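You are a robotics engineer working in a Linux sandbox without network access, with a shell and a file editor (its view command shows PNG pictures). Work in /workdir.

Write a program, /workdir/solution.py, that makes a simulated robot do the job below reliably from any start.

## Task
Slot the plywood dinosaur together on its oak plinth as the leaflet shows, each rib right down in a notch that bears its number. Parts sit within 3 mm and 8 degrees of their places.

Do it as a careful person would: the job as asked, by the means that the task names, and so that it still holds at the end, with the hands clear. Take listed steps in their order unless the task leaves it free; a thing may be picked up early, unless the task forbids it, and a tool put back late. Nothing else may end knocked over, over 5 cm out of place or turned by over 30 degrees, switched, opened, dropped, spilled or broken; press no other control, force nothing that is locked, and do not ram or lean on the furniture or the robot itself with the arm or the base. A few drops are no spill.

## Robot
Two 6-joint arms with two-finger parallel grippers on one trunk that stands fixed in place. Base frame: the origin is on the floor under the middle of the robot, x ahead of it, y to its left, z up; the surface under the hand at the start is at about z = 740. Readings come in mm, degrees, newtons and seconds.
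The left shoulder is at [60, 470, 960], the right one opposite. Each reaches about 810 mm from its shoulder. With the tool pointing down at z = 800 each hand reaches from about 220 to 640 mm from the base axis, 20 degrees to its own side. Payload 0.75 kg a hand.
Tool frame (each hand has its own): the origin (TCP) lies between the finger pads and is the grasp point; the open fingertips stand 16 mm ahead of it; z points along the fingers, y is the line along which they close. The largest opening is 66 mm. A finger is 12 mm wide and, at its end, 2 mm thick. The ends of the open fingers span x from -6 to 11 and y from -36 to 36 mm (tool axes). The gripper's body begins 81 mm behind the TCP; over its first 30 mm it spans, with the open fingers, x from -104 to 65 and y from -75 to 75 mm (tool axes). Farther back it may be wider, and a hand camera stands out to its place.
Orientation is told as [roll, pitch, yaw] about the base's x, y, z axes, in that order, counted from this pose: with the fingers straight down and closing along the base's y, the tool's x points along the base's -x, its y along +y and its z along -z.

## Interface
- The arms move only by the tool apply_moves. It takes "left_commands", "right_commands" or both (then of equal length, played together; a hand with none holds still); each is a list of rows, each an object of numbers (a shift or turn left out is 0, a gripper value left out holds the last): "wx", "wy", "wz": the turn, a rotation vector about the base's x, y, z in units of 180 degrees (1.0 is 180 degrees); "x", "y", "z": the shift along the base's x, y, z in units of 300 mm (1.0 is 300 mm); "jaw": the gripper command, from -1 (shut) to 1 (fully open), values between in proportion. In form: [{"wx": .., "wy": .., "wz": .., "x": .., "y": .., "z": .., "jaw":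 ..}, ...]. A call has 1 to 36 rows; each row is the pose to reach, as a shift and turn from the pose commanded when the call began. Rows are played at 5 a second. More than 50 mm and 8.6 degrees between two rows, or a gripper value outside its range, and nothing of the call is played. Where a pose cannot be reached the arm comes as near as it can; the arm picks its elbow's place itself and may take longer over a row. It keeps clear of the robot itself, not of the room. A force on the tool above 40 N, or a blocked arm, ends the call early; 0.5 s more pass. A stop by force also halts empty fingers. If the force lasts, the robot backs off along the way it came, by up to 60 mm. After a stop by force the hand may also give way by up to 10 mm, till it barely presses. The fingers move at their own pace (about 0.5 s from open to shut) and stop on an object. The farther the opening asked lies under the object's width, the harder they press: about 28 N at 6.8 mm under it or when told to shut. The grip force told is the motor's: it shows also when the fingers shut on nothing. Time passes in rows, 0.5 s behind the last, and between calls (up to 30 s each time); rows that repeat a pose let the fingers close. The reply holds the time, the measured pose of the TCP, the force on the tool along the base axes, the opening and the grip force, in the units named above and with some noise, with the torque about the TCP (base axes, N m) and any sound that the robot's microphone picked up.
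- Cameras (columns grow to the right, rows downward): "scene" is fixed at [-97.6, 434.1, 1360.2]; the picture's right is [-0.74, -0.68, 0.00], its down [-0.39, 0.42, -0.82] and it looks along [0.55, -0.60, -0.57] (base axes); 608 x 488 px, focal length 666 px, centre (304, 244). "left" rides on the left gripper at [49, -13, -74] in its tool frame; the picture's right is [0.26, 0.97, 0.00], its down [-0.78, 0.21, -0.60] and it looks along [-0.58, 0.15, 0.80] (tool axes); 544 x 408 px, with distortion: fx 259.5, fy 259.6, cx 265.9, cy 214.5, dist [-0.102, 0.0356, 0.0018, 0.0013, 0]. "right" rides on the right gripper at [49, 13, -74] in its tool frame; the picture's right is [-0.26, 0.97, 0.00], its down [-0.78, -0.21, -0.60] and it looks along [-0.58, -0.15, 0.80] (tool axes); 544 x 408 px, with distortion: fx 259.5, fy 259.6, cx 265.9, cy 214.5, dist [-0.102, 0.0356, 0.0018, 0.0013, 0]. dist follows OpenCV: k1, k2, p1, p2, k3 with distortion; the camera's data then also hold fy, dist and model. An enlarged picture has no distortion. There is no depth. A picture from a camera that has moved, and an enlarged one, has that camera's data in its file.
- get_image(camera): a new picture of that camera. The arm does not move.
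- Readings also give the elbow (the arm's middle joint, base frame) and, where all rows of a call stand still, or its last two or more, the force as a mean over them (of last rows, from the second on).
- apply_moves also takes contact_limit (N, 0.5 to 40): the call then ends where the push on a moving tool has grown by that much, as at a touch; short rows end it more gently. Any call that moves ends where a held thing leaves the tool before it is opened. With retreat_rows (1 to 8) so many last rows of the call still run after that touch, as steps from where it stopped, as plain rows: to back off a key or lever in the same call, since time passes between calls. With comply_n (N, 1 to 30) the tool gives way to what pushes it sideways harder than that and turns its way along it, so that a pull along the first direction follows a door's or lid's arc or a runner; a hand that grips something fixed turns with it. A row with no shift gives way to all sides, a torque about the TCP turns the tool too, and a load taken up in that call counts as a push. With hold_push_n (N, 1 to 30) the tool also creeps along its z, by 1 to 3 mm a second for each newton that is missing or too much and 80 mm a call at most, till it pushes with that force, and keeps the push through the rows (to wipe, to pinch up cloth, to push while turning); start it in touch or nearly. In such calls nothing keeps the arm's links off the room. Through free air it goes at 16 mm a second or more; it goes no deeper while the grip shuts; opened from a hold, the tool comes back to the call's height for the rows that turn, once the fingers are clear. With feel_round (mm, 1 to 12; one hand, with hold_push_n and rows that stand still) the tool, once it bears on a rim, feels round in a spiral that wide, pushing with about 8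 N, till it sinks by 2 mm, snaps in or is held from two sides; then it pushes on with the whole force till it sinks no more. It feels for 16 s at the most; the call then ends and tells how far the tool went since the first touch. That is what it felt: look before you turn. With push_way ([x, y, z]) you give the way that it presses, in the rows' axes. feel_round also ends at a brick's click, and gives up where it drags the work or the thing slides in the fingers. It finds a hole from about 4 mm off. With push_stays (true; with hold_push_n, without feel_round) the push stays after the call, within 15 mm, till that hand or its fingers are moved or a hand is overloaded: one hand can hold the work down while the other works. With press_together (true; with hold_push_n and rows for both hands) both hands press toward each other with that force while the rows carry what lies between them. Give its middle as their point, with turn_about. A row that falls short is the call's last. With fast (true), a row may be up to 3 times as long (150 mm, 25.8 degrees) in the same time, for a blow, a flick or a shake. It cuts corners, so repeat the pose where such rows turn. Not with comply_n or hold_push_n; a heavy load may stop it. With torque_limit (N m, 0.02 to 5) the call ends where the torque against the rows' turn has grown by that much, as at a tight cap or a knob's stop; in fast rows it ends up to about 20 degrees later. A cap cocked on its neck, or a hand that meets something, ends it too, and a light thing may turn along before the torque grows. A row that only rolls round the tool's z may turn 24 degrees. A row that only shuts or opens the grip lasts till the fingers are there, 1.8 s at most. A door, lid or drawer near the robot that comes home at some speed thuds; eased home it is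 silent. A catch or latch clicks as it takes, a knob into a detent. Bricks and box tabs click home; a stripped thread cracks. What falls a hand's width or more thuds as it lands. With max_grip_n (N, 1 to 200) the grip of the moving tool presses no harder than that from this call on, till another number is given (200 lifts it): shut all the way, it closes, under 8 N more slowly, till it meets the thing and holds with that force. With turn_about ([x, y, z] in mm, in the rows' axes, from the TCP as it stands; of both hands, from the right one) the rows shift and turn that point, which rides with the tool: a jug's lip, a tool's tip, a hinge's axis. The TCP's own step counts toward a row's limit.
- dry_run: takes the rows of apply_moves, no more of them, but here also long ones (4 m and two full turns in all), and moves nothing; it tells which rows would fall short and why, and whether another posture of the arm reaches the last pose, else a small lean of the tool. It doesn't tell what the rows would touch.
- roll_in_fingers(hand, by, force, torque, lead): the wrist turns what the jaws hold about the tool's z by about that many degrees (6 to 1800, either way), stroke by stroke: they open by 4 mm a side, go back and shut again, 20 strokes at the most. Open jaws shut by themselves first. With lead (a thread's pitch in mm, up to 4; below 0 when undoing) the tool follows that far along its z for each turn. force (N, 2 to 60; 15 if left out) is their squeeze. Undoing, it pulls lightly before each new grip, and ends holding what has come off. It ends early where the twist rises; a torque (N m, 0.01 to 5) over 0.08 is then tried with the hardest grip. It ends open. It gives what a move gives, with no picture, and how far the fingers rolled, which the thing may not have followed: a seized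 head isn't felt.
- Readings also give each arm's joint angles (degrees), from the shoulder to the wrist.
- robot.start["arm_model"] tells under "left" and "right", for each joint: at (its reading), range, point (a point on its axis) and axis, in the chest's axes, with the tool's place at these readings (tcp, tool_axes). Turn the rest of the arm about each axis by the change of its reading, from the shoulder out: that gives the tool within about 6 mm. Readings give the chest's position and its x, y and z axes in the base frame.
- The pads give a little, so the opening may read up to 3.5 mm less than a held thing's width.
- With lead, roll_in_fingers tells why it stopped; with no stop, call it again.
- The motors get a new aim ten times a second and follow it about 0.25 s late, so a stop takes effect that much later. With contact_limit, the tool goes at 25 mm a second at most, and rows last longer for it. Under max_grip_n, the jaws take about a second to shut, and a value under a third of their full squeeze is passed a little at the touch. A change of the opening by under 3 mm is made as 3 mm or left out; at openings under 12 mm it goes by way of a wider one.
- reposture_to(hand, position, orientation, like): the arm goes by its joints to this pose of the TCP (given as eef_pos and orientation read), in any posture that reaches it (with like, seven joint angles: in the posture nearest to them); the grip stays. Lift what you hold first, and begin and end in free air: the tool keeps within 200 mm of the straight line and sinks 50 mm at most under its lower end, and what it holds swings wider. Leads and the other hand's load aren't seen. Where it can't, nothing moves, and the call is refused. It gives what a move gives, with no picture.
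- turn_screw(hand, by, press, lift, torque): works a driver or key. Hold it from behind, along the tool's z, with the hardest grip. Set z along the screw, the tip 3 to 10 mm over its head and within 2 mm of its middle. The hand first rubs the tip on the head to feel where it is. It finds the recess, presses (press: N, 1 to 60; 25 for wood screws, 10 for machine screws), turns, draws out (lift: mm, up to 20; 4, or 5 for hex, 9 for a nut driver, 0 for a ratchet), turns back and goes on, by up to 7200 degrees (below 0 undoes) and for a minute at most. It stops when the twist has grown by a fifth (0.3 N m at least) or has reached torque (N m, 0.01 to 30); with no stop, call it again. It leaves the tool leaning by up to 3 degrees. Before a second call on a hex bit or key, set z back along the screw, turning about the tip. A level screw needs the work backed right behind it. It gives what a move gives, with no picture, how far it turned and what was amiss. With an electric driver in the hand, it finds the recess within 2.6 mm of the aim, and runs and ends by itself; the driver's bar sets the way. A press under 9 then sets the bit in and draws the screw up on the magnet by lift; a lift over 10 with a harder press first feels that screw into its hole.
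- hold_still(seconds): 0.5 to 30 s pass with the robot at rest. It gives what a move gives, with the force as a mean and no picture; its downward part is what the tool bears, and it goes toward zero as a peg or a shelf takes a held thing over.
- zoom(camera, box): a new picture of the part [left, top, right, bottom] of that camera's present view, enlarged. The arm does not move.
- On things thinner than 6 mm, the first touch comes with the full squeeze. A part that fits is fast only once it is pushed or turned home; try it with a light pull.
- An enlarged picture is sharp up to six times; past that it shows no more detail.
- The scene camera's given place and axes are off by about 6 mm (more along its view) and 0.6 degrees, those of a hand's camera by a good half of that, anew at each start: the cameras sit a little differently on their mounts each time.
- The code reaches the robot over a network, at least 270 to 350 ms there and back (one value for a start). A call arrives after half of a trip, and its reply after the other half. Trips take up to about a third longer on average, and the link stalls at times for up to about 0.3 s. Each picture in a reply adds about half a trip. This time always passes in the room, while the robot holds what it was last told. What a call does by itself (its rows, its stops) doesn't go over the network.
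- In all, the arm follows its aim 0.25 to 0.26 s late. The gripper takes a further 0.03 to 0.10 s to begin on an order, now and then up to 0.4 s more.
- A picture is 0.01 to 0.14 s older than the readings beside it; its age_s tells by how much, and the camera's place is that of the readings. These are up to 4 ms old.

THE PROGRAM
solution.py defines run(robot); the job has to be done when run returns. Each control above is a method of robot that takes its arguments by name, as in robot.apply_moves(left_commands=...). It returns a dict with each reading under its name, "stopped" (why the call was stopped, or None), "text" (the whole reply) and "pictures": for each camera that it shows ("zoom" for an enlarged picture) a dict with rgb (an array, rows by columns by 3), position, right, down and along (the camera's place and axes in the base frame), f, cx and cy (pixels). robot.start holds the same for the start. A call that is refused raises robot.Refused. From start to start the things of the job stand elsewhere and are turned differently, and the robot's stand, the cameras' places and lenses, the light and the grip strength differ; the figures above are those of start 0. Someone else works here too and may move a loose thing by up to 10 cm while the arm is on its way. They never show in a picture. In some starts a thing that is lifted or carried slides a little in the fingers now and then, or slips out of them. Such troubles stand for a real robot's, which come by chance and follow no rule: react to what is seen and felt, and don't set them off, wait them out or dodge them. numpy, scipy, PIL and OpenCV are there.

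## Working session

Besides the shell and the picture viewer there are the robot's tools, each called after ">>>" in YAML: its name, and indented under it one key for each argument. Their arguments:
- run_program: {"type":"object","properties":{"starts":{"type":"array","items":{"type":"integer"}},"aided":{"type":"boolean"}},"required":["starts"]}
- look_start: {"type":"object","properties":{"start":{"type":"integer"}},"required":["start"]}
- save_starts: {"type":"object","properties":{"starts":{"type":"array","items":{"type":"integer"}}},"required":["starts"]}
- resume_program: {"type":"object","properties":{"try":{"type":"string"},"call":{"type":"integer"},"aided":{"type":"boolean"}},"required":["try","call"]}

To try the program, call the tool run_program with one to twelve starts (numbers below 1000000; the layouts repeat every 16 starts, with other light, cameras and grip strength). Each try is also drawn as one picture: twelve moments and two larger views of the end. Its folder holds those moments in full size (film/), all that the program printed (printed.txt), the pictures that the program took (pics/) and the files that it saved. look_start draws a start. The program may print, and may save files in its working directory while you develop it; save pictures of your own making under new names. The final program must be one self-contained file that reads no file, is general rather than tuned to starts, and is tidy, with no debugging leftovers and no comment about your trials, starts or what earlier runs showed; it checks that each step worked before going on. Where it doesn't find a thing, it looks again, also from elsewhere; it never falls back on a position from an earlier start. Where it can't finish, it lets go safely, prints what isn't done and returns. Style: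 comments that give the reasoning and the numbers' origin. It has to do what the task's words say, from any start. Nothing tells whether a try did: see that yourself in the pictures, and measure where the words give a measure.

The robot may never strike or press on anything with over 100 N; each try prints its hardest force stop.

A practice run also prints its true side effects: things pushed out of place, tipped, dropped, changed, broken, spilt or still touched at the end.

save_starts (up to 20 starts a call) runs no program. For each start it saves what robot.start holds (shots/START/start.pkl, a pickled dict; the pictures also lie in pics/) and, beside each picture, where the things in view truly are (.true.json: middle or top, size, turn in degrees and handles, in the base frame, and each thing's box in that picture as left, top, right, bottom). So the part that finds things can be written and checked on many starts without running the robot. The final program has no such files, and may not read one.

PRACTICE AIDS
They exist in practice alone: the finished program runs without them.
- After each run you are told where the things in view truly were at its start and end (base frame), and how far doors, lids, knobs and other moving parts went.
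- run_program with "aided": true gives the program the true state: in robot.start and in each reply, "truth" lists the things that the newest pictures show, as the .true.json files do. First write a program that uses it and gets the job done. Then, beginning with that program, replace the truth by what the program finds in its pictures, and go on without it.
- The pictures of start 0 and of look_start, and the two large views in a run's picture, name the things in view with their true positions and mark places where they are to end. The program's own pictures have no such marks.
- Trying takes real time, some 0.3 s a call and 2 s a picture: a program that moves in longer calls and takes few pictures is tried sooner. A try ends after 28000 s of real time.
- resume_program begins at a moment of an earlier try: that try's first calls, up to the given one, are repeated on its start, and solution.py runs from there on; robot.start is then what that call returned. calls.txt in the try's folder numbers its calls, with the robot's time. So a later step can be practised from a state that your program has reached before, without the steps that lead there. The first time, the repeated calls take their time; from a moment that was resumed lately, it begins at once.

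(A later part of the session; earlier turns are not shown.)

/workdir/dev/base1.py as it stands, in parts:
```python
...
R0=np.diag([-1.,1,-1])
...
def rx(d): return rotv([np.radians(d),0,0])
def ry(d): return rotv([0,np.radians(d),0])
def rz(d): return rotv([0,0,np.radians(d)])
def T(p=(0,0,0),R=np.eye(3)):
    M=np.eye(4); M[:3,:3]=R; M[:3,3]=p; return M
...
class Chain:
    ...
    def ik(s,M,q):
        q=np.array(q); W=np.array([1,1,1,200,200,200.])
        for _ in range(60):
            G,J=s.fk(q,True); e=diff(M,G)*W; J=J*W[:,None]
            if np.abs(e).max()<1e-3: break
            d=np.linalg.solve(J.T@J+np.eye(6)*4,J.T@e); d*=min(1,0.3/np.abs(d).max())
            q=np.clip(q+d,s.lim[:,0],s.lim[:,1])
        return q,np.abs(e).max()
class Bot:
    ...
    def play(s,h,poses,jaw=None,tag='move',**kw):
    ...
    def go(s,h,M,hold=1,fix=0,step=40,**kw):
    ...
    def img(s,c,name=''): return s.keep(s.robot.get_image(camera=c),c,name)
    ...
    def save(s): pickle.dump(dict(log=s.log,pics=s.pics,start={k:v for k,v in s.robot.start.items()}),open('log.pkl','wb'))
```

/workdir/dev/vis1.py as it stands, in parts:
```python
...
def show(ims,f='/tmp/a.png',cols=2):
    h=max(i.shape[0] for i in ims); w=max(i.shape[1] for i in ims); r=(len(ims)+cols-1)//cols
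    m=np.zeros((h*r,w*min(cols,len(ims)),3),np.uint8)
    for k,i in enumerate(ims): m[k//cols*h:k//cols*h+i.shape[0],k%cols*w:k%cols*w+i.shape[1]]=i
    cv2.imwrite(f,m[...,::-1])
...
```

View /workdir/start0/pics/000_scene.png

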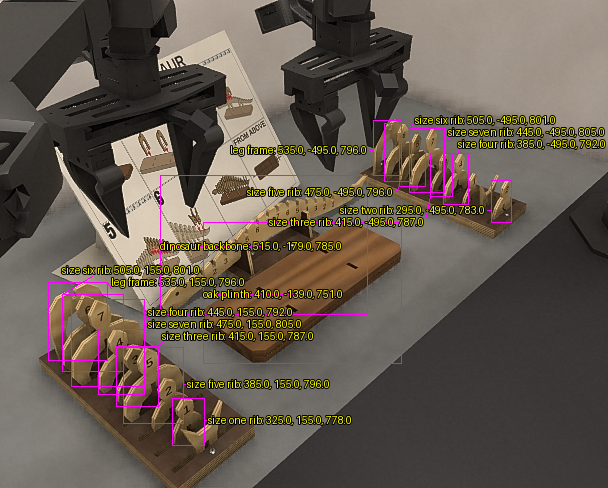

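```bash
cd /workdir; cat dump.py mont.py; python3 -c "
import pickle
for r in ['004_start0','006_start0','006_start8']:
    d=pickle.load(open('runs/'+r+'/log.pkl','rb'))
    print(r,[(p['name'],p['cam'],p['rgb'].shape) for p in d['pics']])
print(d['start'].keys())
import pprint
pprint.pprint(d['start']['arm_model']['right'])
pprint.pprint({k:v for k,v in d['start'].items() if k not in('arm_model','pictures')})
"
```

```text
import sys,pickle,os,fnmatch
from PIL import Image
from mont import mont
d=pickle.load(open(sys.argv[1]+'/log.pkl','rb'))
os.makedirs('/tmp/p',exist_ok=True); fs=[]
for pat in sys.argv[4:]:
  for i,p in enumerate(d['pics']):
    if fnmatch.fnmatch(p['name'],pat) or pat==str(i):
        f='/tmp/p/%d_%s.png'%(i,p['name']); Image.fromarray(p['rgb']).save(f); fs.append(f)
mont(fs,sys.argv[2],int(sys.argv[3]),1.0)
import sys
from PIL import Image, ImageDraw
def mont(files,out,cols=2,scale=1.0,label=True):
    ims=[Image.open(f).convert('RGB') for f in files]
    if scale!=1: ims=[i.resize((int(i.width*scale),int(i.height*scale)),Image.LANCZOS) for i in ims]
    w=max(i.width for i in ims);h=max(i.height for i in ims)
    rows=(len(ims)+cols-1)//cols
    m=Image.new('RGB',(w*cols,h*rows))
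    for k,(i,f) in enumerate(zip(ims,files)):
        if label: ImageDraw.Draw(i).text((3,3),f.split('/')[-1],fill=(255,255,0))
        m.paste(i,((k%cols)*w,(k//cols)*h))
    m.save(out)
if __name__=='__main__':
    mont(sys.argv[4:],sys.argv[1],int(sys.argv[2]),float(sys.argv[3]))
004_start0 [('id0', 'right', (408, 544, 3)), ('id1', 'right', (408, 544, 3)), ('id2', 'right', (408, 544, 3)), ('id3', 'right', (408, 544, 3)), ('id4', 'right', (408, 544, 3)), ('id5', 'right', (408, 544, 3)), ('id6', 'right', (408, 544, 3)), ('id7', 'right', (408, 544, 3)), ('id8', 'right', (408, 544, 3)), ('id9', 'right', (408, 544, 3)), ('id10', 'right', (408, 544, 3)), ('id11', 'right', (408, 544, 3)), ('id12', 'right', (408, 544, 3)), ('id13', 'right', (408, 544, 3)), ('id14', 'right', (408, 544, 3)), ('id15', 'right', (408, 544, 3)), ('id16', 'right', (408, 544, 3)), ('id17', 'right', (408, 544, 3)), ('id18', 'right', (408, 544, 3)), ('id19', 'right', (408, 544, 3)), ('id20', 'right', (408, 544, 3)), ('id21', 'right', (408, 544, 3)), ('id22', 'right', (408, 544, 3)), ('id23', 'right', (408, 544, 3)), ('plinth', 'right', (408, 544, 3)), ('plinthz', 'right', (410, 544, 3)), ('bb-60', 'right', (410, 544, 3)), ('bba-60', 'right', (410, 544, 3)), ('bbb-60', 'right', (410, 544, 3)), ('bb-180', 'right', (410, 544, 3)), ('bba-180', 'right', (410, 544, 3)), ('bbb-180', 'right', (410, 544, 3)), ('bb-300', 'right', (410, 544, 3)), ('bba-300', 'right', (410, 544, 3)), ('bbb-300', 'right', (410, 544, 3)), ('rack', 'right', (408, 544, 3)), ('rackz', 'right', (410, 544, 3)), ('rack2', 'right', (408, 544, 3)), ('rackz2', 'right', (410, 544, 3)), ('rackf', 'right', (408, 544, 3)), ('rackfz', 'right', (410, 544, 3)), ('fing', 'left', (408, 544, 3)), ('fingz', 'left', (410, 544, 3)), ('fing2', 'left', (408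, 544, 3)), ('fingz2', 'left', (410, 544, 3))]
006_start0 [('all', 'scene', (488, 608, 3)), ('plinth', 'scene', (488, 608, 3)), ('plinth-1', 'scene', (488, 608, 3)), ('plinth1', 'scene', (488, 608, 3)), ('bb', 'scene', (488, 608, 3)), ('bb-150', 'scene', (488, 608, 3)), ('bb0', 'scene', (488, 608, 3)), ('bb150', 'scene', (488, 608, 3)), ('rackL', 'scene', (488, 608, 3)), ('rackfL', 'scene', (488, 608, 3)), ('rackbL', 'scene', (488, 608, 3)), ('rackR', 'scene', (488, 608, 3)), ('rackfR', 'scene', (488, 608, 3)), ('rackbR', 'scene', (488, 608, 3)), ('leaf', 'scene', (488, 608, 3)), ('leaf-110_40', 'scene', (488, 608, 3)), ('leaf-110_130', 'scene', (488, 608, 3)), ('leaf60_40', 'scene', (488, 608, 3)), ('leaf60_130', 'scene', (488, 608, 3))]
006_start8 [('all', 'scene', (488, 608, 3)), ('plinth', 'scene', (488, 608, 3)), ('plinth-1', 'scene', (488, 608, 3)), ('plinth1', 'scene', (488, 608, 3)), ('bb', 'scene', (488, 608, 3)), ('bb-150', 'scene', (488, 608, 3)), ('bb0', 'scene', (488, 608, 3)), ('bb150', 'scene', (488, 608, 3)), ('rackL', 'scene', (488, 608, 3)), ('rackfL', 'scene', (488, 608, 3)), ('rackbL', 'scene', (488, 608, 3)), ('rackR', 'scene', (488, 608, 3)), ('rackfR', 'scene', (488, 608, 3)), ('rackbR', 'scene', (488, 608, 3)), ('leaf', 'scene', (488, 608, 3)), ('leaf-110_40', 'scene', (488, 608, 3)), ('leaf-110_130', 'scene', (488, 608, 3)), ('leaf60_40', 'scene', (488, 608, 3)), ('leaf60_130', 'scene', (488, 608, 3))]
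dict_keys(['stopped', 'text', 't', 'left_eef_pos', 'left_orientation', 'left_force', 'left_ft_torque', 'left_finger_gap', 'left_gripper_force', 'left_joint angles', 'left_elbow', 'right_eef_pos', 'right_orientation', 'right_force', 'right_ft_torque', 'right_finger_gap', 'right_gripper_force', 'right_joint angles', 'right_elbow', 'chest position', 'chest axes', 'truth', 'pictures', 'arm_model'])
{'at': [39.65, 3.68, 0.0, 86.94, 0.05, 90.01, 39.62],
 'axis': [[0.0, 0.0, 1.0],
          [-0.638, 0.77, 0.0],
          [0.0, 0.0, 0.0],
          [-0.638, 0.77, 0.0],
          [0.77, 0.638, -0.0108],
          [-0.638, 0.77, 0.0009],
          [-0.0089, -0.0063, -0.9999]],
 'point': [[60.0, -470.0, -48.1],
           [60.0, -470.0, 0.0],
           [60.0, -470.0, 0.0],
           [120.6, -419.8, 295.6],
           [274.6, -292.2, 293.4],
           [351.6, -228.4, 292.3],
           [350.6, -229.1, 187.6]],
 'range': [[-175.0, 175.0],
           [-104.0, 70.0],
           [0.0, 0.0],
           [2.0, 178.0],
           [-175.0, 175.0],
           [-105.0, 126.0],
           [-175.0, 175.0]],
 'slides': [False, False, False, False, False, False, False],
 'tcp': [349.9, -229.7, 92.6],
 'tool_axes': [[-1.0, 0.0004, 0.0081],
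               [0.0004, 1.0, -0.0063],
               [-0.0081, -0.0063, -0.9999]]}
{'chest axes': [[1.0, 0.0, 0.0], [0.0, 1.0, 0.0], [0.0, 0.0, 1.0]],
 'chest position': [-0.1, 0.1, 960.0],
 'left_eef_pos': [339.1, 101.5, 1026.0],
 'left_elbow': [160.0, 338.1, 1217.0],
 'left_finger_gap': 66.0,
 'left_force': [-0.9, -0.2, 0.6],
 'left_ft_torque': [0.02, 0.01, 0.01],
 'left_gripper_force': 0.0,
 'left_joint angles': [52.9, 21.6, 0.0, 66.8, 0.0, 92.6, 52.7],
 'left_orientation': [0.8, 0.5, -0.1],
 'right_eef_pos': [349.8, -229.6, 1052.7],
 'right_elbow': [121.2, -420.1, 1255.9],
 'right_finger_gap': 66.0,
 'right_force': [-0.5, -0.1, -0.3],
 'right_ft_torque': [-0.01, -0.03, 0.02],
 'right_gripper_force': 0.1,
 'right_joint angles': [39.6, 3.7, 0.0, 86.9, 0.0, 90.0, 39.6],
 'right_orientation': [-0.4, 0.5, 0.0],
 'stopped': None,
 't': 0.0,
 'text': 't: 0.0\n'
         'left_eef_pos: [339.1, 101.5, 1026.0]\n'
         'left_orientation: [0.8, 0.5, -0.1]\n'
         'left_force: [-0.9, -0.2, 0.6]\n'
         'left_ft_torque: [0.02, 0.01, 0.01]\n'
         'left_finger_gap: 66.0\n'
         'left_gripper_force: 0.0\n'
         'left_joint angles: [52.9, 21.6, 0.0, 66.8, 0.0, 92.6, 52.7]\n'
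         'left_elbow: [160.0, 338.1, 1217.0]\n'
         'right_eef_pos: [349.8, -229.6, 1052.7]\n'
         'right_orientation: [-0.4, 0.5, 0.0]\n'
         'right_force: [-0.5, -0.1, -0.3]\n'
         'right_ft_torque: [-0.01, -0.03, 0.02]\n'
         'right_finger_gap: 66.0\n'
         'right_gripper_force: 0.1\n'
         'right_joint angles: [39.6, 3.7, 0.0, 86.9, 0.0, 90.0, 39.6]\n'
         'right_elbow: [121.2, -420.1, 1255.9]\n'
         'chest position: [-0.1, 0.1, 960.0]\n'
         'chest axes: [[1.0, 0.0, 0.0], [0.0, 1.0, 0.0], [0.0, 0.0, 1.0]]',
 'truth': [{'centre': [429.0, -284.0, 751.0],
            'foot_top_z': [740.0, 762.0],
            'name': 'oak plinth',
            'size': [320.0, 120.0, 22.0],
            'tilt': 0,
            'yaw': -71.0},
           {'centre': [635.0, 55.0, 796.0],
            'foot_top_z': [746.0, 846.0],
            'name': 'leg frame',
            'size': [6.0, 80.0, 100.0],
            'tilt': 0,
            'yaw': 0.0},
           {'centre': [635.0, -595.0, 796.0],
            'foot_top_z': [746.0, 846.0],
            'name': 'leg frame',
            'size': [6.0, 80.0, 100.0],
            'tilt': 0,
            'yaw': 0.0},
           {'centre': [615.0, -279.0, 785.0],
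            'foot_top_z': [746.0, 824.0],
            'name': 'dinosaur backbone',
            'size': [453.0, 6.0, 78.0],
            'tilt': 0,
            'yaw': -90.0},
           {'centre': [425.0, 55.0, 778.0],
            'foot_top_z': [746.0, 810.0],
            'name': 'size one rib',
            'size': [6.0, 42.0, 64.0],
            'tilt': 0,
            'yaw': 0.0},
           {'centre': [395.0, -595.0, 783.0],
            'foot_top_z': [746.0, 819.0],
            'name': 'size two rib',
            'size': [6.0, 52.0, 73.0],
            'tilt': 0,
            'yaw': 0.0},
           {'centre': [515.0, 55.0, 787.0],
            'foot_top_z': [746.0, 828.0],
            'name': 'size three rib',
            'size': [6.0, 62.0, 82.0],
            'tilt': 0,
            'yaw': 0.0},
           {'centre': [485.0, -595.0, 792.0],
            'foot_top_z': [746.0, 837.0],
            'name': 'size four rib',
            'size': [6.0, 72.0, 91.0],
            'tilt': 0,
            'yaw': 0.0},
           {'centre': [485.0, 55.0, 796.0],
            'foot_top_z': [746.0, 846.0],
            'name': 'size five rib',
            'size': [6.0, 82.0, 100.0],
            'tilt': 0,
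            'yaw': 0.0},
           {'centre': [605.0, -595.0, 801.0],
            'foot_top_z': [746.0, 855.0],
            'name': 'size six rib',
            'size': [6.0, 92.0, 109.0],
            'tilt': 0,
            'yaw': 0.0},
           {'centre': [575.0, 55.0, 805.0],
            'foot_top_z': [746.0, 864.0],
            'name': 'size seven rib',
            'size': [6.0, 102.0, 118.0],
            'tilt': 0,
            'yaw': 0.0},
           {'centre': [545.0, -595.0, 805.0],
            'foot_top_z': [746.0, 864.0],
            'name': 'size seven rib',
            'size': [6.0, 102.0, 118.0],
            'tilt': 0,
            'yaw': 0.0},
           {'centre': [605.0, 55.0, 801.0],
            'foot_top_z': [746.0, 855.0],
            'name': 'size six rib',
            'size': [6.0, 92.0, 109.0],
            'tilt': 0,
            'yaw': 0.0},
           {'centre': [575.0, -595.0, 796.0],
            'foot_top_z': [746.0, 846.0],
            'name': 'size five rib',
            'size': [6.0, 82.0, 100.0],
            'tilt': 0,
            'yaw': 0.0},
           {'centre': [545.0, 55.0, 792.0],
            'foot_top_z': [746.0, 837.0],
            'name': 'size four rib',
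            'size': [6.0, 72.0, 91.0],
            'tilt': 0,
            'yaw': 0.0},
           {'centre': [515.0, -595.0, 787.0],
            'foot_top_z': [746.0, 828.0],
            'name': 'size three rib',
            'size': [6.0, 62.0, 82.0],
            'tilt': 0,
            'yaw': 0.0}]}
```

```bash
cd /workdir; python3 dump.py runs/004_start0 /tmp/a.png 3 plinth plinthz bb-180 rack rackz rackf; python3 dump.py runs/006_start0 /tmp/b.png 3 'leaf*' rackL
```

```text
(no output)
```

View /tmp/a.png

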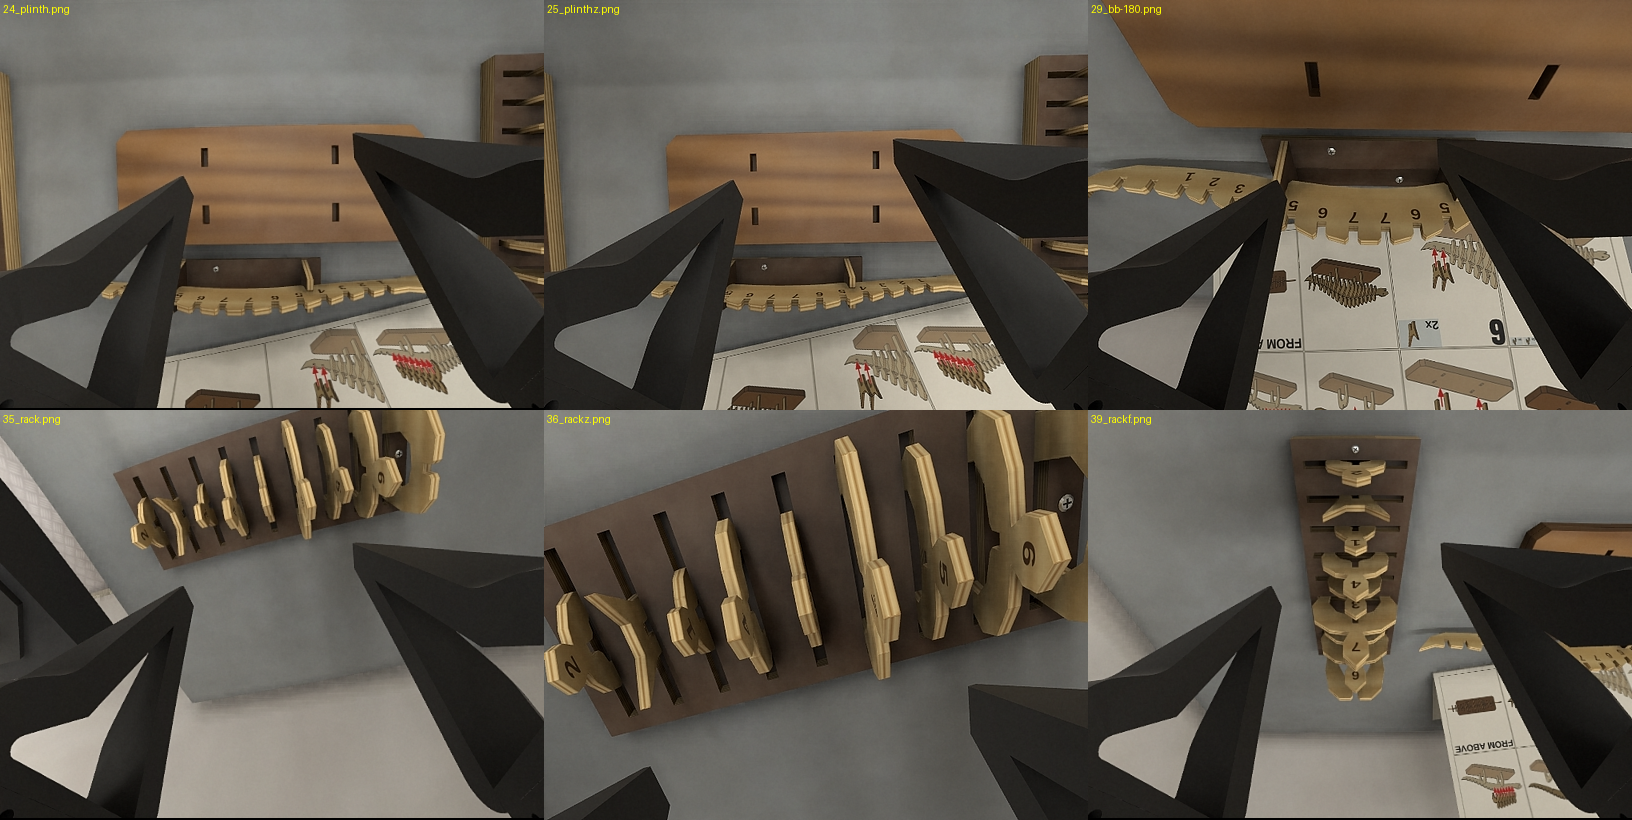

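View /tmp/b.png

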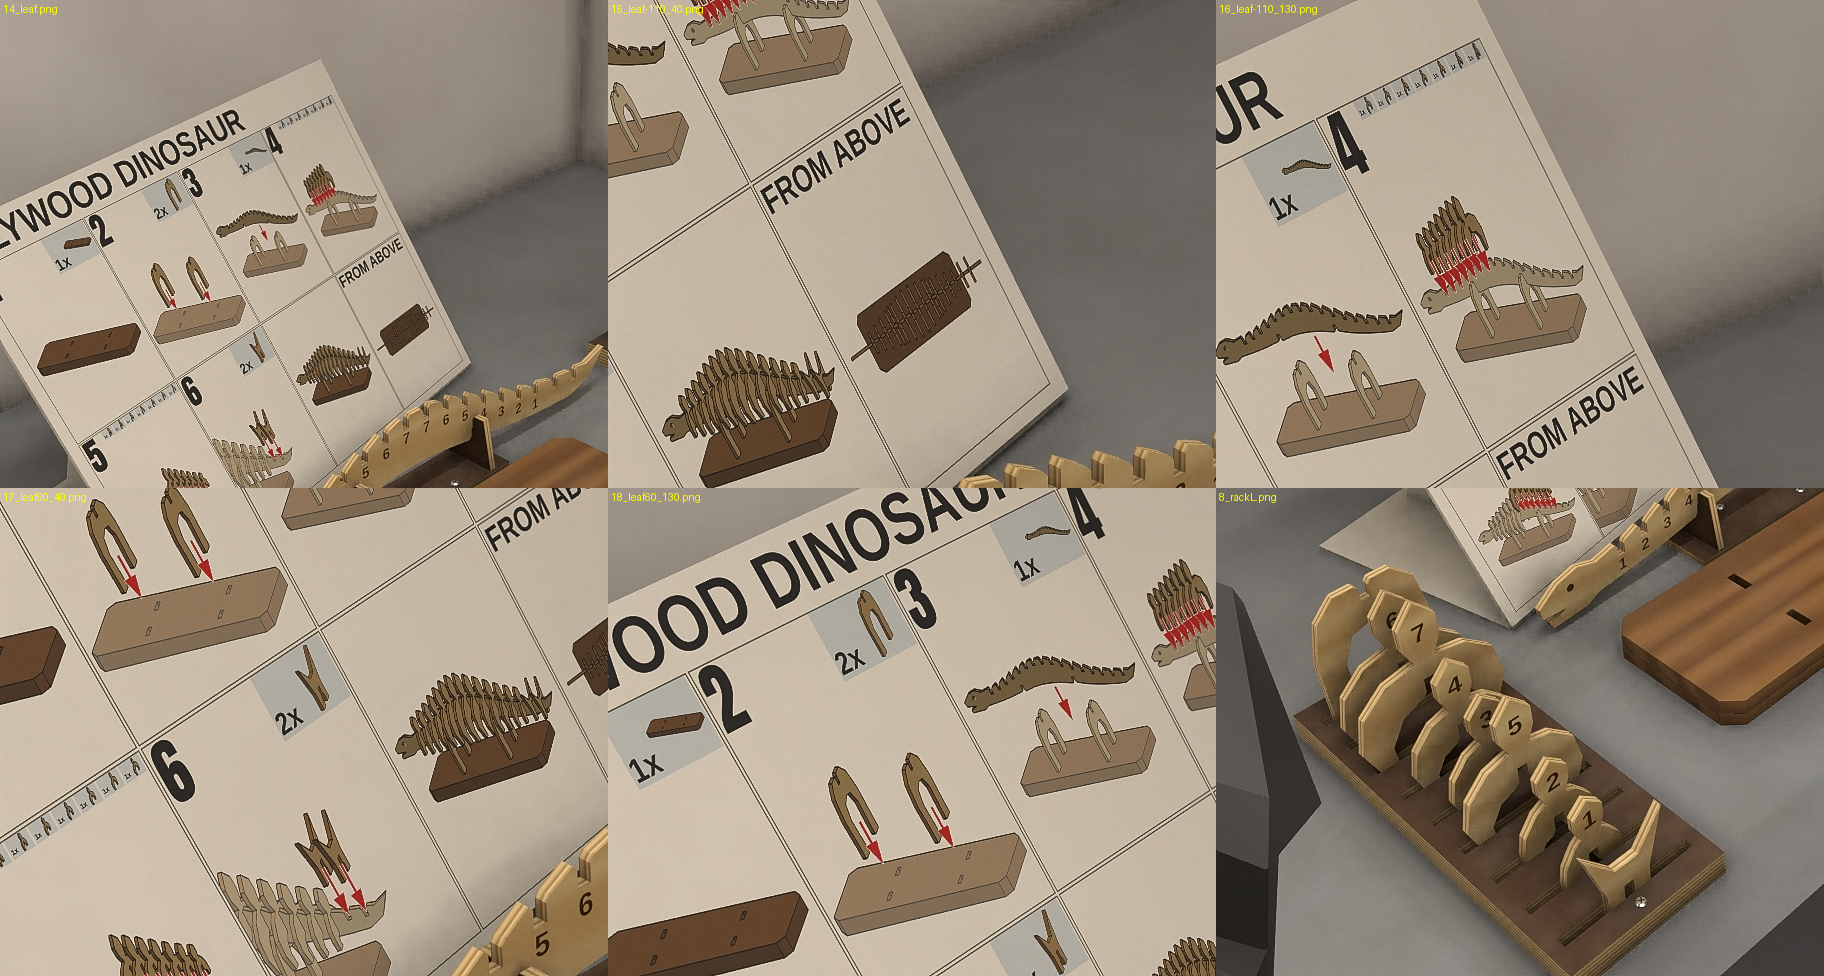

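```bash
cd /workdir; python3 - <<'E'
import pickle,numpy as np
for s in range(16):
    d=pickle.load(open(f'shots/{s}/start.pkl','rb'))
    import json,glob
    tr={}
    for f in glob.glob(f'shots/{s}/pics/*.true.json'):
        j=json.load(open(f))
        j=j if isinstance(j,list) else j.get('things',j)
        for t in j: tr[t['name']]=t
    p=tr.get('oak plinth'); b=tr.get('dinosaur backbone')
    c=np.array(p['centre'][:2]); a=np.radians(p['yaw']); u=np.array([np.cos(a),np.sin(a)]); u*=np.sign(u[1])
    hd=c+143*u-[60,-470]; n=np.array([u[1],-u[0]])
    print(s,p['centre'],p['yaw'],b and b['centre'],'head notch r',np.linalg.norm(hd).round(),'lean25',np.linalg.norm(hd-85*n).round(),'tail',(c-195*u).round())
E
cat dev/base1.py > solution.py; cat >> solution.py <<'E'

def run(robot):
    b=Bot(robot); tr=robot.start['truth']
    bb=[t for t in tr if 'backbone' in t['name']][0]['centre']; dx=bb[0]-515; dy=bb[1]+179
    pl=[t for t in tr if 'plinth' in t['name']][0]['centre']
    rng=np.random.default_rng(1)
    def visit(h,p,yaw,lean,name,side=0):
        # lean>0: the wrist goes to the camera's side
        M=T(p,rz(yaw)@ry(-lean)@rx(side)@R0)
        q,e=b.ch[h].ik(M,b.q(h))
        if e>1: print('skip',name,p,yaw,lean); return
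        b.go(h,M,hold=2); b.img(h,name)
    try:
        b.play('left',[b.cmd['left']]*3,jaw=1); b.go('left',T((250,330,1050),R0))
        for i in range(22):
            visit('right',(pl[0]+rng.uniform(-60,40),pl[1]+rng.uniform(-150,150),rng.uniform(880,980)),rng.uniform(-30,30),rng.uniform(-10,35),'pl%d'%i,rng.uniform(-10,10))
        b.go('right',T((380+dx,-450+dy,980),R0))
        for sg in(1,-1):
            for i in range(8):
                visit('right',(rng.uniform(295,535)+dx,-495+dy+rng.uniform(-20,20),rng.uniform(915,960)),sg*90+rng.uniform(-10,10),rng.uniform(-10,25),'rr%d_%d'%(sg,i))
            b.go('right',T((380+dx,-480+dy,980),R0))
        b.go('right',T((300,-400,1050),R0))
        for i in range(16):
            visit('left',(rng.uniform(295,500)+dx,155+dy+rng.uniform(20,70),rng.uniform(915,960)),-90+rng.uniform(-5,25),rng.uniform(20,60),'lr%d'%i)
    finally: b.save()
E
```

```text
0 [410.0, -139.0, 751.0] 90.0 [515.0, -179.0, 785.0] head notch r 589.0 lean25 543.0 tail [ 410. -334.]
1 [404.0, -183.0, 751.0] -88.0 [515.0, -229.0, 785.0] head notch r 547.0 lean25 497.0 tail [ 411. -378.]
2 [381.0, -328.0, 751.0] 108.0 [565.0, -329.0, 785.0] head notch r 392.0 lean25 319.0 tail [ 441. -513.]
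3 [353.0, -146.0, 751.0] 71.0 [515.0, -179.0, 785.0] head notch r 571.0 lean25 552.0 tail [ 290. -330.]
4 [398.0, -185.0, 751.0] 80.0 [515.0, -279.0, 785.0] head notch r 559.0 lean25 522.0 tail [ 364. -377.]
5 [378.0, -140.0, 751.0] -109.0 [515.0, -129.0, 785.0] head notch r 591.0 lean25 569.0 tail [ 315. -324.]
6 [371.0, -173.0, 751.0] 101.0 [515.0, -179.0, 785.0] head notch r 521.0 lean25 466.0 tail [ 408. -364.]
7 [359.0, -318.0, 751.0] -108.0 [565.0, -329.0, 785.0] head notch r 448.0 lean25 409.0 tail [ 299. -503.]
8 [429.0, -284.0, 751.0] -71.0 [615.0, -279.0, 785.0] head notch r 455.0 lean25 380.0 tail [ 492. -468.]
9 [464.0, -330.0, 751.0] 76.0 [615.0, -279.0, 785.0] head notch r 520.0 lean25 465.0 tail [ 417. -519.]
10 [395.0, -280.0, 751.0] -71.0 [565.0, -329.0, 785.0] head notch r 435.0 lean25 363.0 tail [ 458. -464.]
11 [383.0, -271.0, 751.0] 66.0 [565.0, -329.0, 785.0] head notch r 504.0 lean25 474.0 tail [ 304. -449.]
12 [380.0, -114.0, 751.0] -70.0 [515.0, -179.0, 785.0] head notch r 560.0 lean25 499.0 tail [ 447. -297.]
13 [428.0, -310.0, 751.0] -99.0 [615.0, -279.0, 785.0] head notch r 493.0 lean25 439.0 tail [ 397. -503.]
14 [380.0, -139.0, 751.0] -77.0 [515.0, -179.0, 785.0] head notch r 551.0 lean25 496.0 tail [ 424. -329.]
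15 [366.0, -133.0, 751.0] -78.0 [565.0, -229.0, 785.0] head notch r 551.0 lean25 498.0 tail [ 407. -324.]
```

>>> run_program:
  starts: [9,14]
  aided: true

```text
start 9: the program ran to its end; ended at 150 s after 108 calls; force stops 0; side effects: none; picture: runs/007_start9/film.png
truly, at the start (base frame, mm): oak plinth middle [464.0, -330.0, 751.0], turned 76.0 degrees; leg frame middle [635.0, 55.0, 796.0], turned 0.0 degrees; leg frame middle [635.0, -595.0, 796.0], turned 0.0 degrees; dinosaur backbone middle [615.0, -279.0, 785.0], turned -90.0 degrees; size one rib middle [425.0, 55.0, 778.0], turned 0.0 degrees; size two rib middle [395.0, -595.0, 783.0], turned 0.0 degrees; size three rib middle [515.0, 55.0, 787.0], turned 0.0 degrees; size four rib middle [485.0, -595.0, 792.0], turned 0.0 degrees; size five rib middle [485.0, 55.0, 796.0], turned 0.0 degrees; size six rib middle [605.0, -595.0, 801.0], turned 0.0 degrees; size seven rib middle [575.0, 55.0, 805.0], turned 0.0 degrees; size seven rib middle [545.0, -595.0, 805.0], turned 0.0 degrees; size six rib middle [605.0, 55.0, 801.0], turned 0.0 degrees; size five rib middle [575.0, -595.0, 796.0], turned 0.0 degrees; size four rib middle [545.0, 55.0, 792.0], turned 0.0 degrees; size three rib middle [515.0, -595.0, 787.0], turned 0.0 degrees
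truly, at the end (base frame, mm): oak plinth middle [464.0, -330.0, 751.0], turned 76.0 degrees; leg frame middle [635.0, 55.0, 796.0], turned 0.0 degrees; leg frame middle [635.0, -595.0, 796.0], turned 0.0 degrees; dinosaur backbone middle [615.0, -279.0, 785.0], turned -90.0 degrees; size one rib middle [425.0, 55.0, 778.0], turned 0.0 degrees; size two rib middle [395.0, -595.0, 783.0], turned 0.0 degrees; size three rib middle [515.0, 55.0, 787.0], turned 0.0 degrees; size four rib middle [485.0, -595.0, 792.0], turned 0.0 degrees; size five rib middle [485.0, 55.0, 796.0], turned 0.0 degrees; size six rib middle [605.0, -595.0, 801.0], turned 0.0 degrees; size seven rib middle [575.0, 55.0, 805.0], turned 0.0 degrees; size seven rib middle [545.0, -595.0, 805.0], turned 0.0 degrees; size six rib middle [605.0, 55.0, 801.0], turned 0.0 degrees; size five rib middle [575.0, -595.0, 796.0], turned 0.0 degrees; size four rib middle [545.0, 55.0, 792.0], turned 0.0 degrees; size three rib middle [515.0, -595.0, 787.0], turned 0.0 degrees
 1.61  0.52] F [-0.5, 0.1, -3.6] gap 66.0 t 96.3
right go [ 482.05 -584.57  916.19] err [-2.75  2.87  1.11] [-0.98  0.11  0.46] F [-5.7, 0.9, -1.4] gap 66.0 t 98.4
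right go [ 509.5  -609.9   925.01] err [-3.1   3.6   0.49] [-0.53 -0.11  0.07] F [-6.7, 2.8, -1.4] gap 66.0 t 100.3
right go [ 585.   -590.79  953.76] err [-2.    0.49 -0.46] [-0.58  0.44  0.35] F [-10.1, 1.1, -2.9] gap 66.0 t 102.7
right go [ 464.03 -583.69  926.31] err [-2.13  1.49 -7.61] [-0.55  1.83  0.12] F [7.6, -1.0, -0.5] gap 66.0 t 105.2
right go [ 480. -580.  980.] err [-2.   2.3  0.9] [ 0.7 -0.  -0.2] F [-5.7, 1.8, -2.0] gap 66.0 t 109.3
right go [ 300. -400. 1050.] err [ 3.4 -0.8  2.3] [0.5 0.  0. ] F [4.3, 0.4, 2.2] gap 66.0 t 111.7
left go [505.7  113.69 938.82] err [-4.4   0.61 -2.52] [0.11 0.22 0.18] F [-7.9, 4.9, -1.4] gap 66.0 t 115.0
left go [433.29 108.73 940.68] err [ -1.29  -0.13 -15.18] [0.65 1.4  0.54] F [5.5, -3.6, -2.6] gap 66.0 t 117.7
left go [426.64 100.52 921.48] err [ -3.04   4.28 -13.08] [0.9  0.99 0.27] F [-1.6, 2.4, -2.4] gap 66.0 t 120.2
left go [422.5   77.3  922.87] err [-3.8   2.5  -2.67] [0.07 0.23 0.45] F [-5.7, 4.1, -0.4] gap 66.0 t 122.5
left go [487.46 122.86 957.94] err [ -2.86   0.54 -19.24] [ 0.91  1.8  -0.04] F [3.2, -1.6, -2.4] gap 66.0 t 124.8
left go [568.23 121.94 916.02] err [-2.83  0.36 -3.22] [-0.48  0.42  0.47] F [-10.8, 5.5, -1.4] gap 66.0 t 127.2
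left go [414.19 104.98 926.72] err [ -0.99   2.22 -14.72] [0.56 1.23 0.34] F [5.9, -3.7, -1.1] gap 66.0 t 129.7
left go [415.03 112.05 944.28] err [ -2.03   4.05 -18.28] [1.18 1.34 0.32] F [-0.8, 0.2, -3.7] gap 66.0 t 131.8
left go [483.04 109.26 922.04] err [-2.84  1.44 -2.74] [-0.02  0.09  0.09] F [-6.0, 4.4, -0.5] gap 66.0 t 133.9
left go [411.78  85.82 933.66] err [ -1.18   1.28 -13.16] [0.41 1.59 0.47] F [6.1, -3.0, -2.2] gap 66.0 t 136.7
left go [459.91  76.07 952.18] err [-1.61  3.43 -2.38] [-0.07  0.28  0.32] F [-7.1, 5.9, -1.9] gap 66.0 t 139.4
left go [592.45 112.67 930.2 ] err [-2.45  1.23 -5.1 ] [-0.23  0.57  0.63] F [-12.5, 4.6, -1.6] gap 66.0 t 141.9
left go [464.53 118.72 933.84] err [ -1.93   1.88 -15.74] [0.5  1.91 0.21] F [6.3, -2.8, -2.5] gap 66.0 t 144.5
left go [522.57  80.84 920.09] err [-2.27  2.86 -2.69] [-0.14  0.16  0.34] F [-8.8, 6.8, -0.6] gap 66.0 t 147.2
left go [524.51 105.82 916.44] err [ -4.01   0.08 -19.24] [0.5  1.73 0.19] F [5.2, -2.7, -2.2] gap 66.0 t 149.7
skip lr15 (582.6381950661382, 108.51533233692385, 946.178800455085) -90.08775036640496 20.95555255915247

start 14: the program ran to its end; ended at 159 s after 114 calls; force stops 0; side effects: none; picture: runs/007_start14/film.png
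truly, at the start (base frame, mm): oak plinth middle [380.0, -139.0, 751.0], turned -77.0 degrees; leg frame middle [535.0, 155.0, 796.0], turned 0.0 degrees; leg frame middle [535.0, -495.0, 796.0], turned 0.0 degrees; dinosaur backbone middle [515.0, -179.0, 785.0], turned -90.0 degrees; size one rib middle [325.0, 155.0, 778.0], turned 0.0 degrees; size two rib middle [295.0, -495.0, 783.0], turned 0.0 degrees; size three rib middle [415.0, 155.0, 787.0], turned 0.0 degrees; size four rib middle [385.0, -495.0, 792.0], turned 0.0 degrees; size five rib middle [385.0, 155.0, 796.0], turned 0.0 degrees; size six rib middle [505.0, -495.0, 801.0], turned 0.0 degrees; size seven rib middle [475.0, 155.0, 805.0], turned 0.0 degrees; size seven rib middle [445.0, -495.0, 805.0], turned 0.0 degrees; size six rib middle [505.0, 155.0, 801.0], turned 0.0 degrees; size five rib middle [475.0, -495.0, 796.0], turned 0.0 degrees; size four rib middle [445.0, 155.0, 792.0], turned 0.0 degrees; size three rib middle [415.0, -495.0, 787.0], turned 0.0 degrees
truly, at the end (base frame, mm): oak plinth middle [380.0, -139.0, 751.0], turned -77.0 degrees; leg frame middle [535.0, 155.0, 796.0], turned 0.0 degrees; leg frame middle [535.0, -495.0, 796.0], turned 0.0 degrees; dinosaur backbone middle [515.0, -179.0, 785.0], turned -90.0 degrees; size one rib middle [325.0, 155.0, 778.0], turned 0.0 degrees; size two rib middle [295.0, -495.0, 783.0], turned 0.0 degrees; size three rib middle [415.0, 155.0, 787.0], turned 0.0 degrees; size four rib middle [385.0, -495.0, 792.0], turned 0.0 degrees; size five rib middle [385.0, 155.0, 796.0], turned 0.0 degrees; size six rib middle [505.0, -495.0, 801.0], turned 0.0 degrees; size seven rib middle [475.0, 155.0, 805.0], turned 0.0 degrees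; size seven rib middle [445.0, -495.0, 805.0], turned 0.0 degrees; size six rib middle [505.0, 155.0, 801.0], turned 0.0 degrees; size five rib middle [475.0, -495.0, 796.0], turned 0.0 degrees; size four rib middle [445.0, 155.0, 792.0], turned 0.0 degrees; size three rib middle [415.0, -495.0, 787.0], turned 0.0 degrees
0.2 ] F [1.2, 0.4, -2.9] gap 65.9 t 102.4
right go [ 382.05 -484.57  916.19] err [-4.75  0.77  6.51] [-0.79 -0.39  0.29] F [-5.0, 0.9, -0.3] gap 65.9 t 104.6
right go [ 409.5  -509.9   925.01] err [-3.4   2.8   6.09] [-0.42 -0.41  0.19] F [-5.2, 0.9, -1.1] gap 65.9 t 106.6
right go [ 485.   -490.79  953.76] err [-2.   -1.61  3.54] [-0.53 -0.14  0.07] F [-4.8, -1.6, 0.5] gap 65.9 t 109.0
right go [ 364.03 -483.69  926.31] err [ 0.97  0.49 -0.61] [-0.69  0.84  0.47] F [6.0, 0.4, -2.1] gap 65.9 t 111.5
right go [ 380. -480.  980.] err [-3.3 -0.2  5.6] [ 0.8 -0.1  0.1] F [-4.9, 0.7, -1.4] gap 65.9 t 115.6
right go [ 300. -400. 1050.] err [-0.6  0.7 -1. ] [0.5  1.3  0.09] F [0.5, -0.1, -4.4] gap 65.9 t 117.5
left go [405.7  213.69 938.82] err [-4.    1.51  0.58] [-0.5   1.03 -0.19] F [-6.1, 2.0, 0.3] gap 65.9 t 120.7
left go [333.29 208.73 940.68] err [ 0.81 -0.63 -0.98] [-0.33  1.26 -0.2 ] F [3.7, -0.9, -2.0] gap 65.9 t 123.5
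left go [326.64 200.52 921.48] err [-2.74  3.28 -7.58] [ 0.45  2.12 -0.24] F [2.4, -0.3, -3.7] gap 65.9 t 126.0
left go [322.5  177.3  922.87] err [-2.1   1.2   2.43] [-0.53  0.74 -0.22] F [-4.2, 1.7, 0.5] gap 65.9 t 128.4
left go [387.46 222.86 957.94] err [-2.36  1.34 -8.94] [-0.07  2.17 -0.77] F [0.3, -1.2, -3.8] gap 65.9 t 130.8
left go [468.23 221.94 916.02] err [-1.83 -0.24  1.28] [-0.87  1.17 -0.24] F [-6.1, 2.6, 0.2] gap 65.9 t 133.1
left go [314.19 204.98 926.72] err [-2.29  1.22 -3.12] [-0.28  2.03 -0.59] F [5.7, -2.9, -0.9] gap 65.9 t 135.6
left go [315.03 212.05 944.28] err [-3.83  1.95 -7.18] [ 0.3   1.99 -0.01] F [1.4, 0.2, -3.4] gap 65.9 t 137.8
left go [383.04 209.26 922.04] err [-3.04  2.54  2.86] [-0.6   0.78 -0.29] F [-5.3, 2.5, 0.3] gap 65.9 t 139.9
left go [311.78 185.82 933.66] err [ 0.22 -0.62 -4.66] [ 0.02  1.56 -0.62] F [4.4, -3.3, -2.5] gap 65.9 t 142.8
left go [359.91 176.07 952.18] err [-1.51  3.23  2.12] [-0.74  0.77 -0.18] F [-4.8, 3.8, -1.6] gap 65.9 t 145.6
left go [492.45 212.67 930.2 ] err [-2.65  0.93  2.1 ] [-0.42  1.3  -0.2 ] F [-5.5, 1.6, -0.3] gap 65.9 t 148.2
left go [364.53 218.72 933.84] err [ 2.57 -1.12 -5.74] [ 0.11  2.23 -0.5 ] F [5.7, -2.4, -2.2] gap 65.9 t 150.8
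left go [422.57 180.84 920.09] err [-1.17  2.96  2.41] [-0.66  0.82 -0.08] F [-5.0, 3.4, -0.1] gap 65.9 t 153.5
left go [424.51 205.82 916.44] err [-1.51 -0.62 -9.04] [-0.29  1.89 -0.66] F [4.7, -1.8, -2.7] gap 65.9 t 156.0
left go [482.64 208.52 946.18] err [-1.64  2.68  1.12] [-0.64  0.93 -0.18] F [-5.3, 2.6, -1.4] gap 65.9 t 158.8
```

```bash
cd /workdir; python3 - <<'E'
import pickle,sys
sys.path.insert(0,'dev')
from vis1 import *
d=pickle.load(open('runs/007_start9/log.pkl','rb'))
ps=d['pics']; print(len(ps),[p['name'] for p in ps])
show([cv2.resize(p['rgb'],None,fx=.6,fy=.6,interpolation=cv2.INTER_AREA) for p in ps[::2][:25]],'/tmp/a.png',5)
E
```

```text
51 ['pl0', 'pl1', 'pl2', 'pl3', 'pl4', 'pl5', 'pl6', 'pl7', 'pl8', 'pl9', 'pl10', 'pl11', 'pl12', 'pl13', 'pl14', 'pl15', 'pl16', 'pl17', 'pl18', 'pl19', 'pl20', 'pl21', 'rr1_1', 'rr1_2', 'rr1_3', 'rr1_4', 'rr1_5', 'rr1_6', 'rr-1_0', 'rr-1_1', 'rr-1_2', 'rr-1_3', 'rr-1_4', 'rr-1_5', 'rr-1_6', 'rr-1_7', 'lr0', 'lr1', 'lr2', 'lr3', 'lr4', 'lr5', 'lr6', 'lr7', 'lr8', 'lr9', 'lr10', 'lr11', 'lr12', 'lr13', 'lr14']
```

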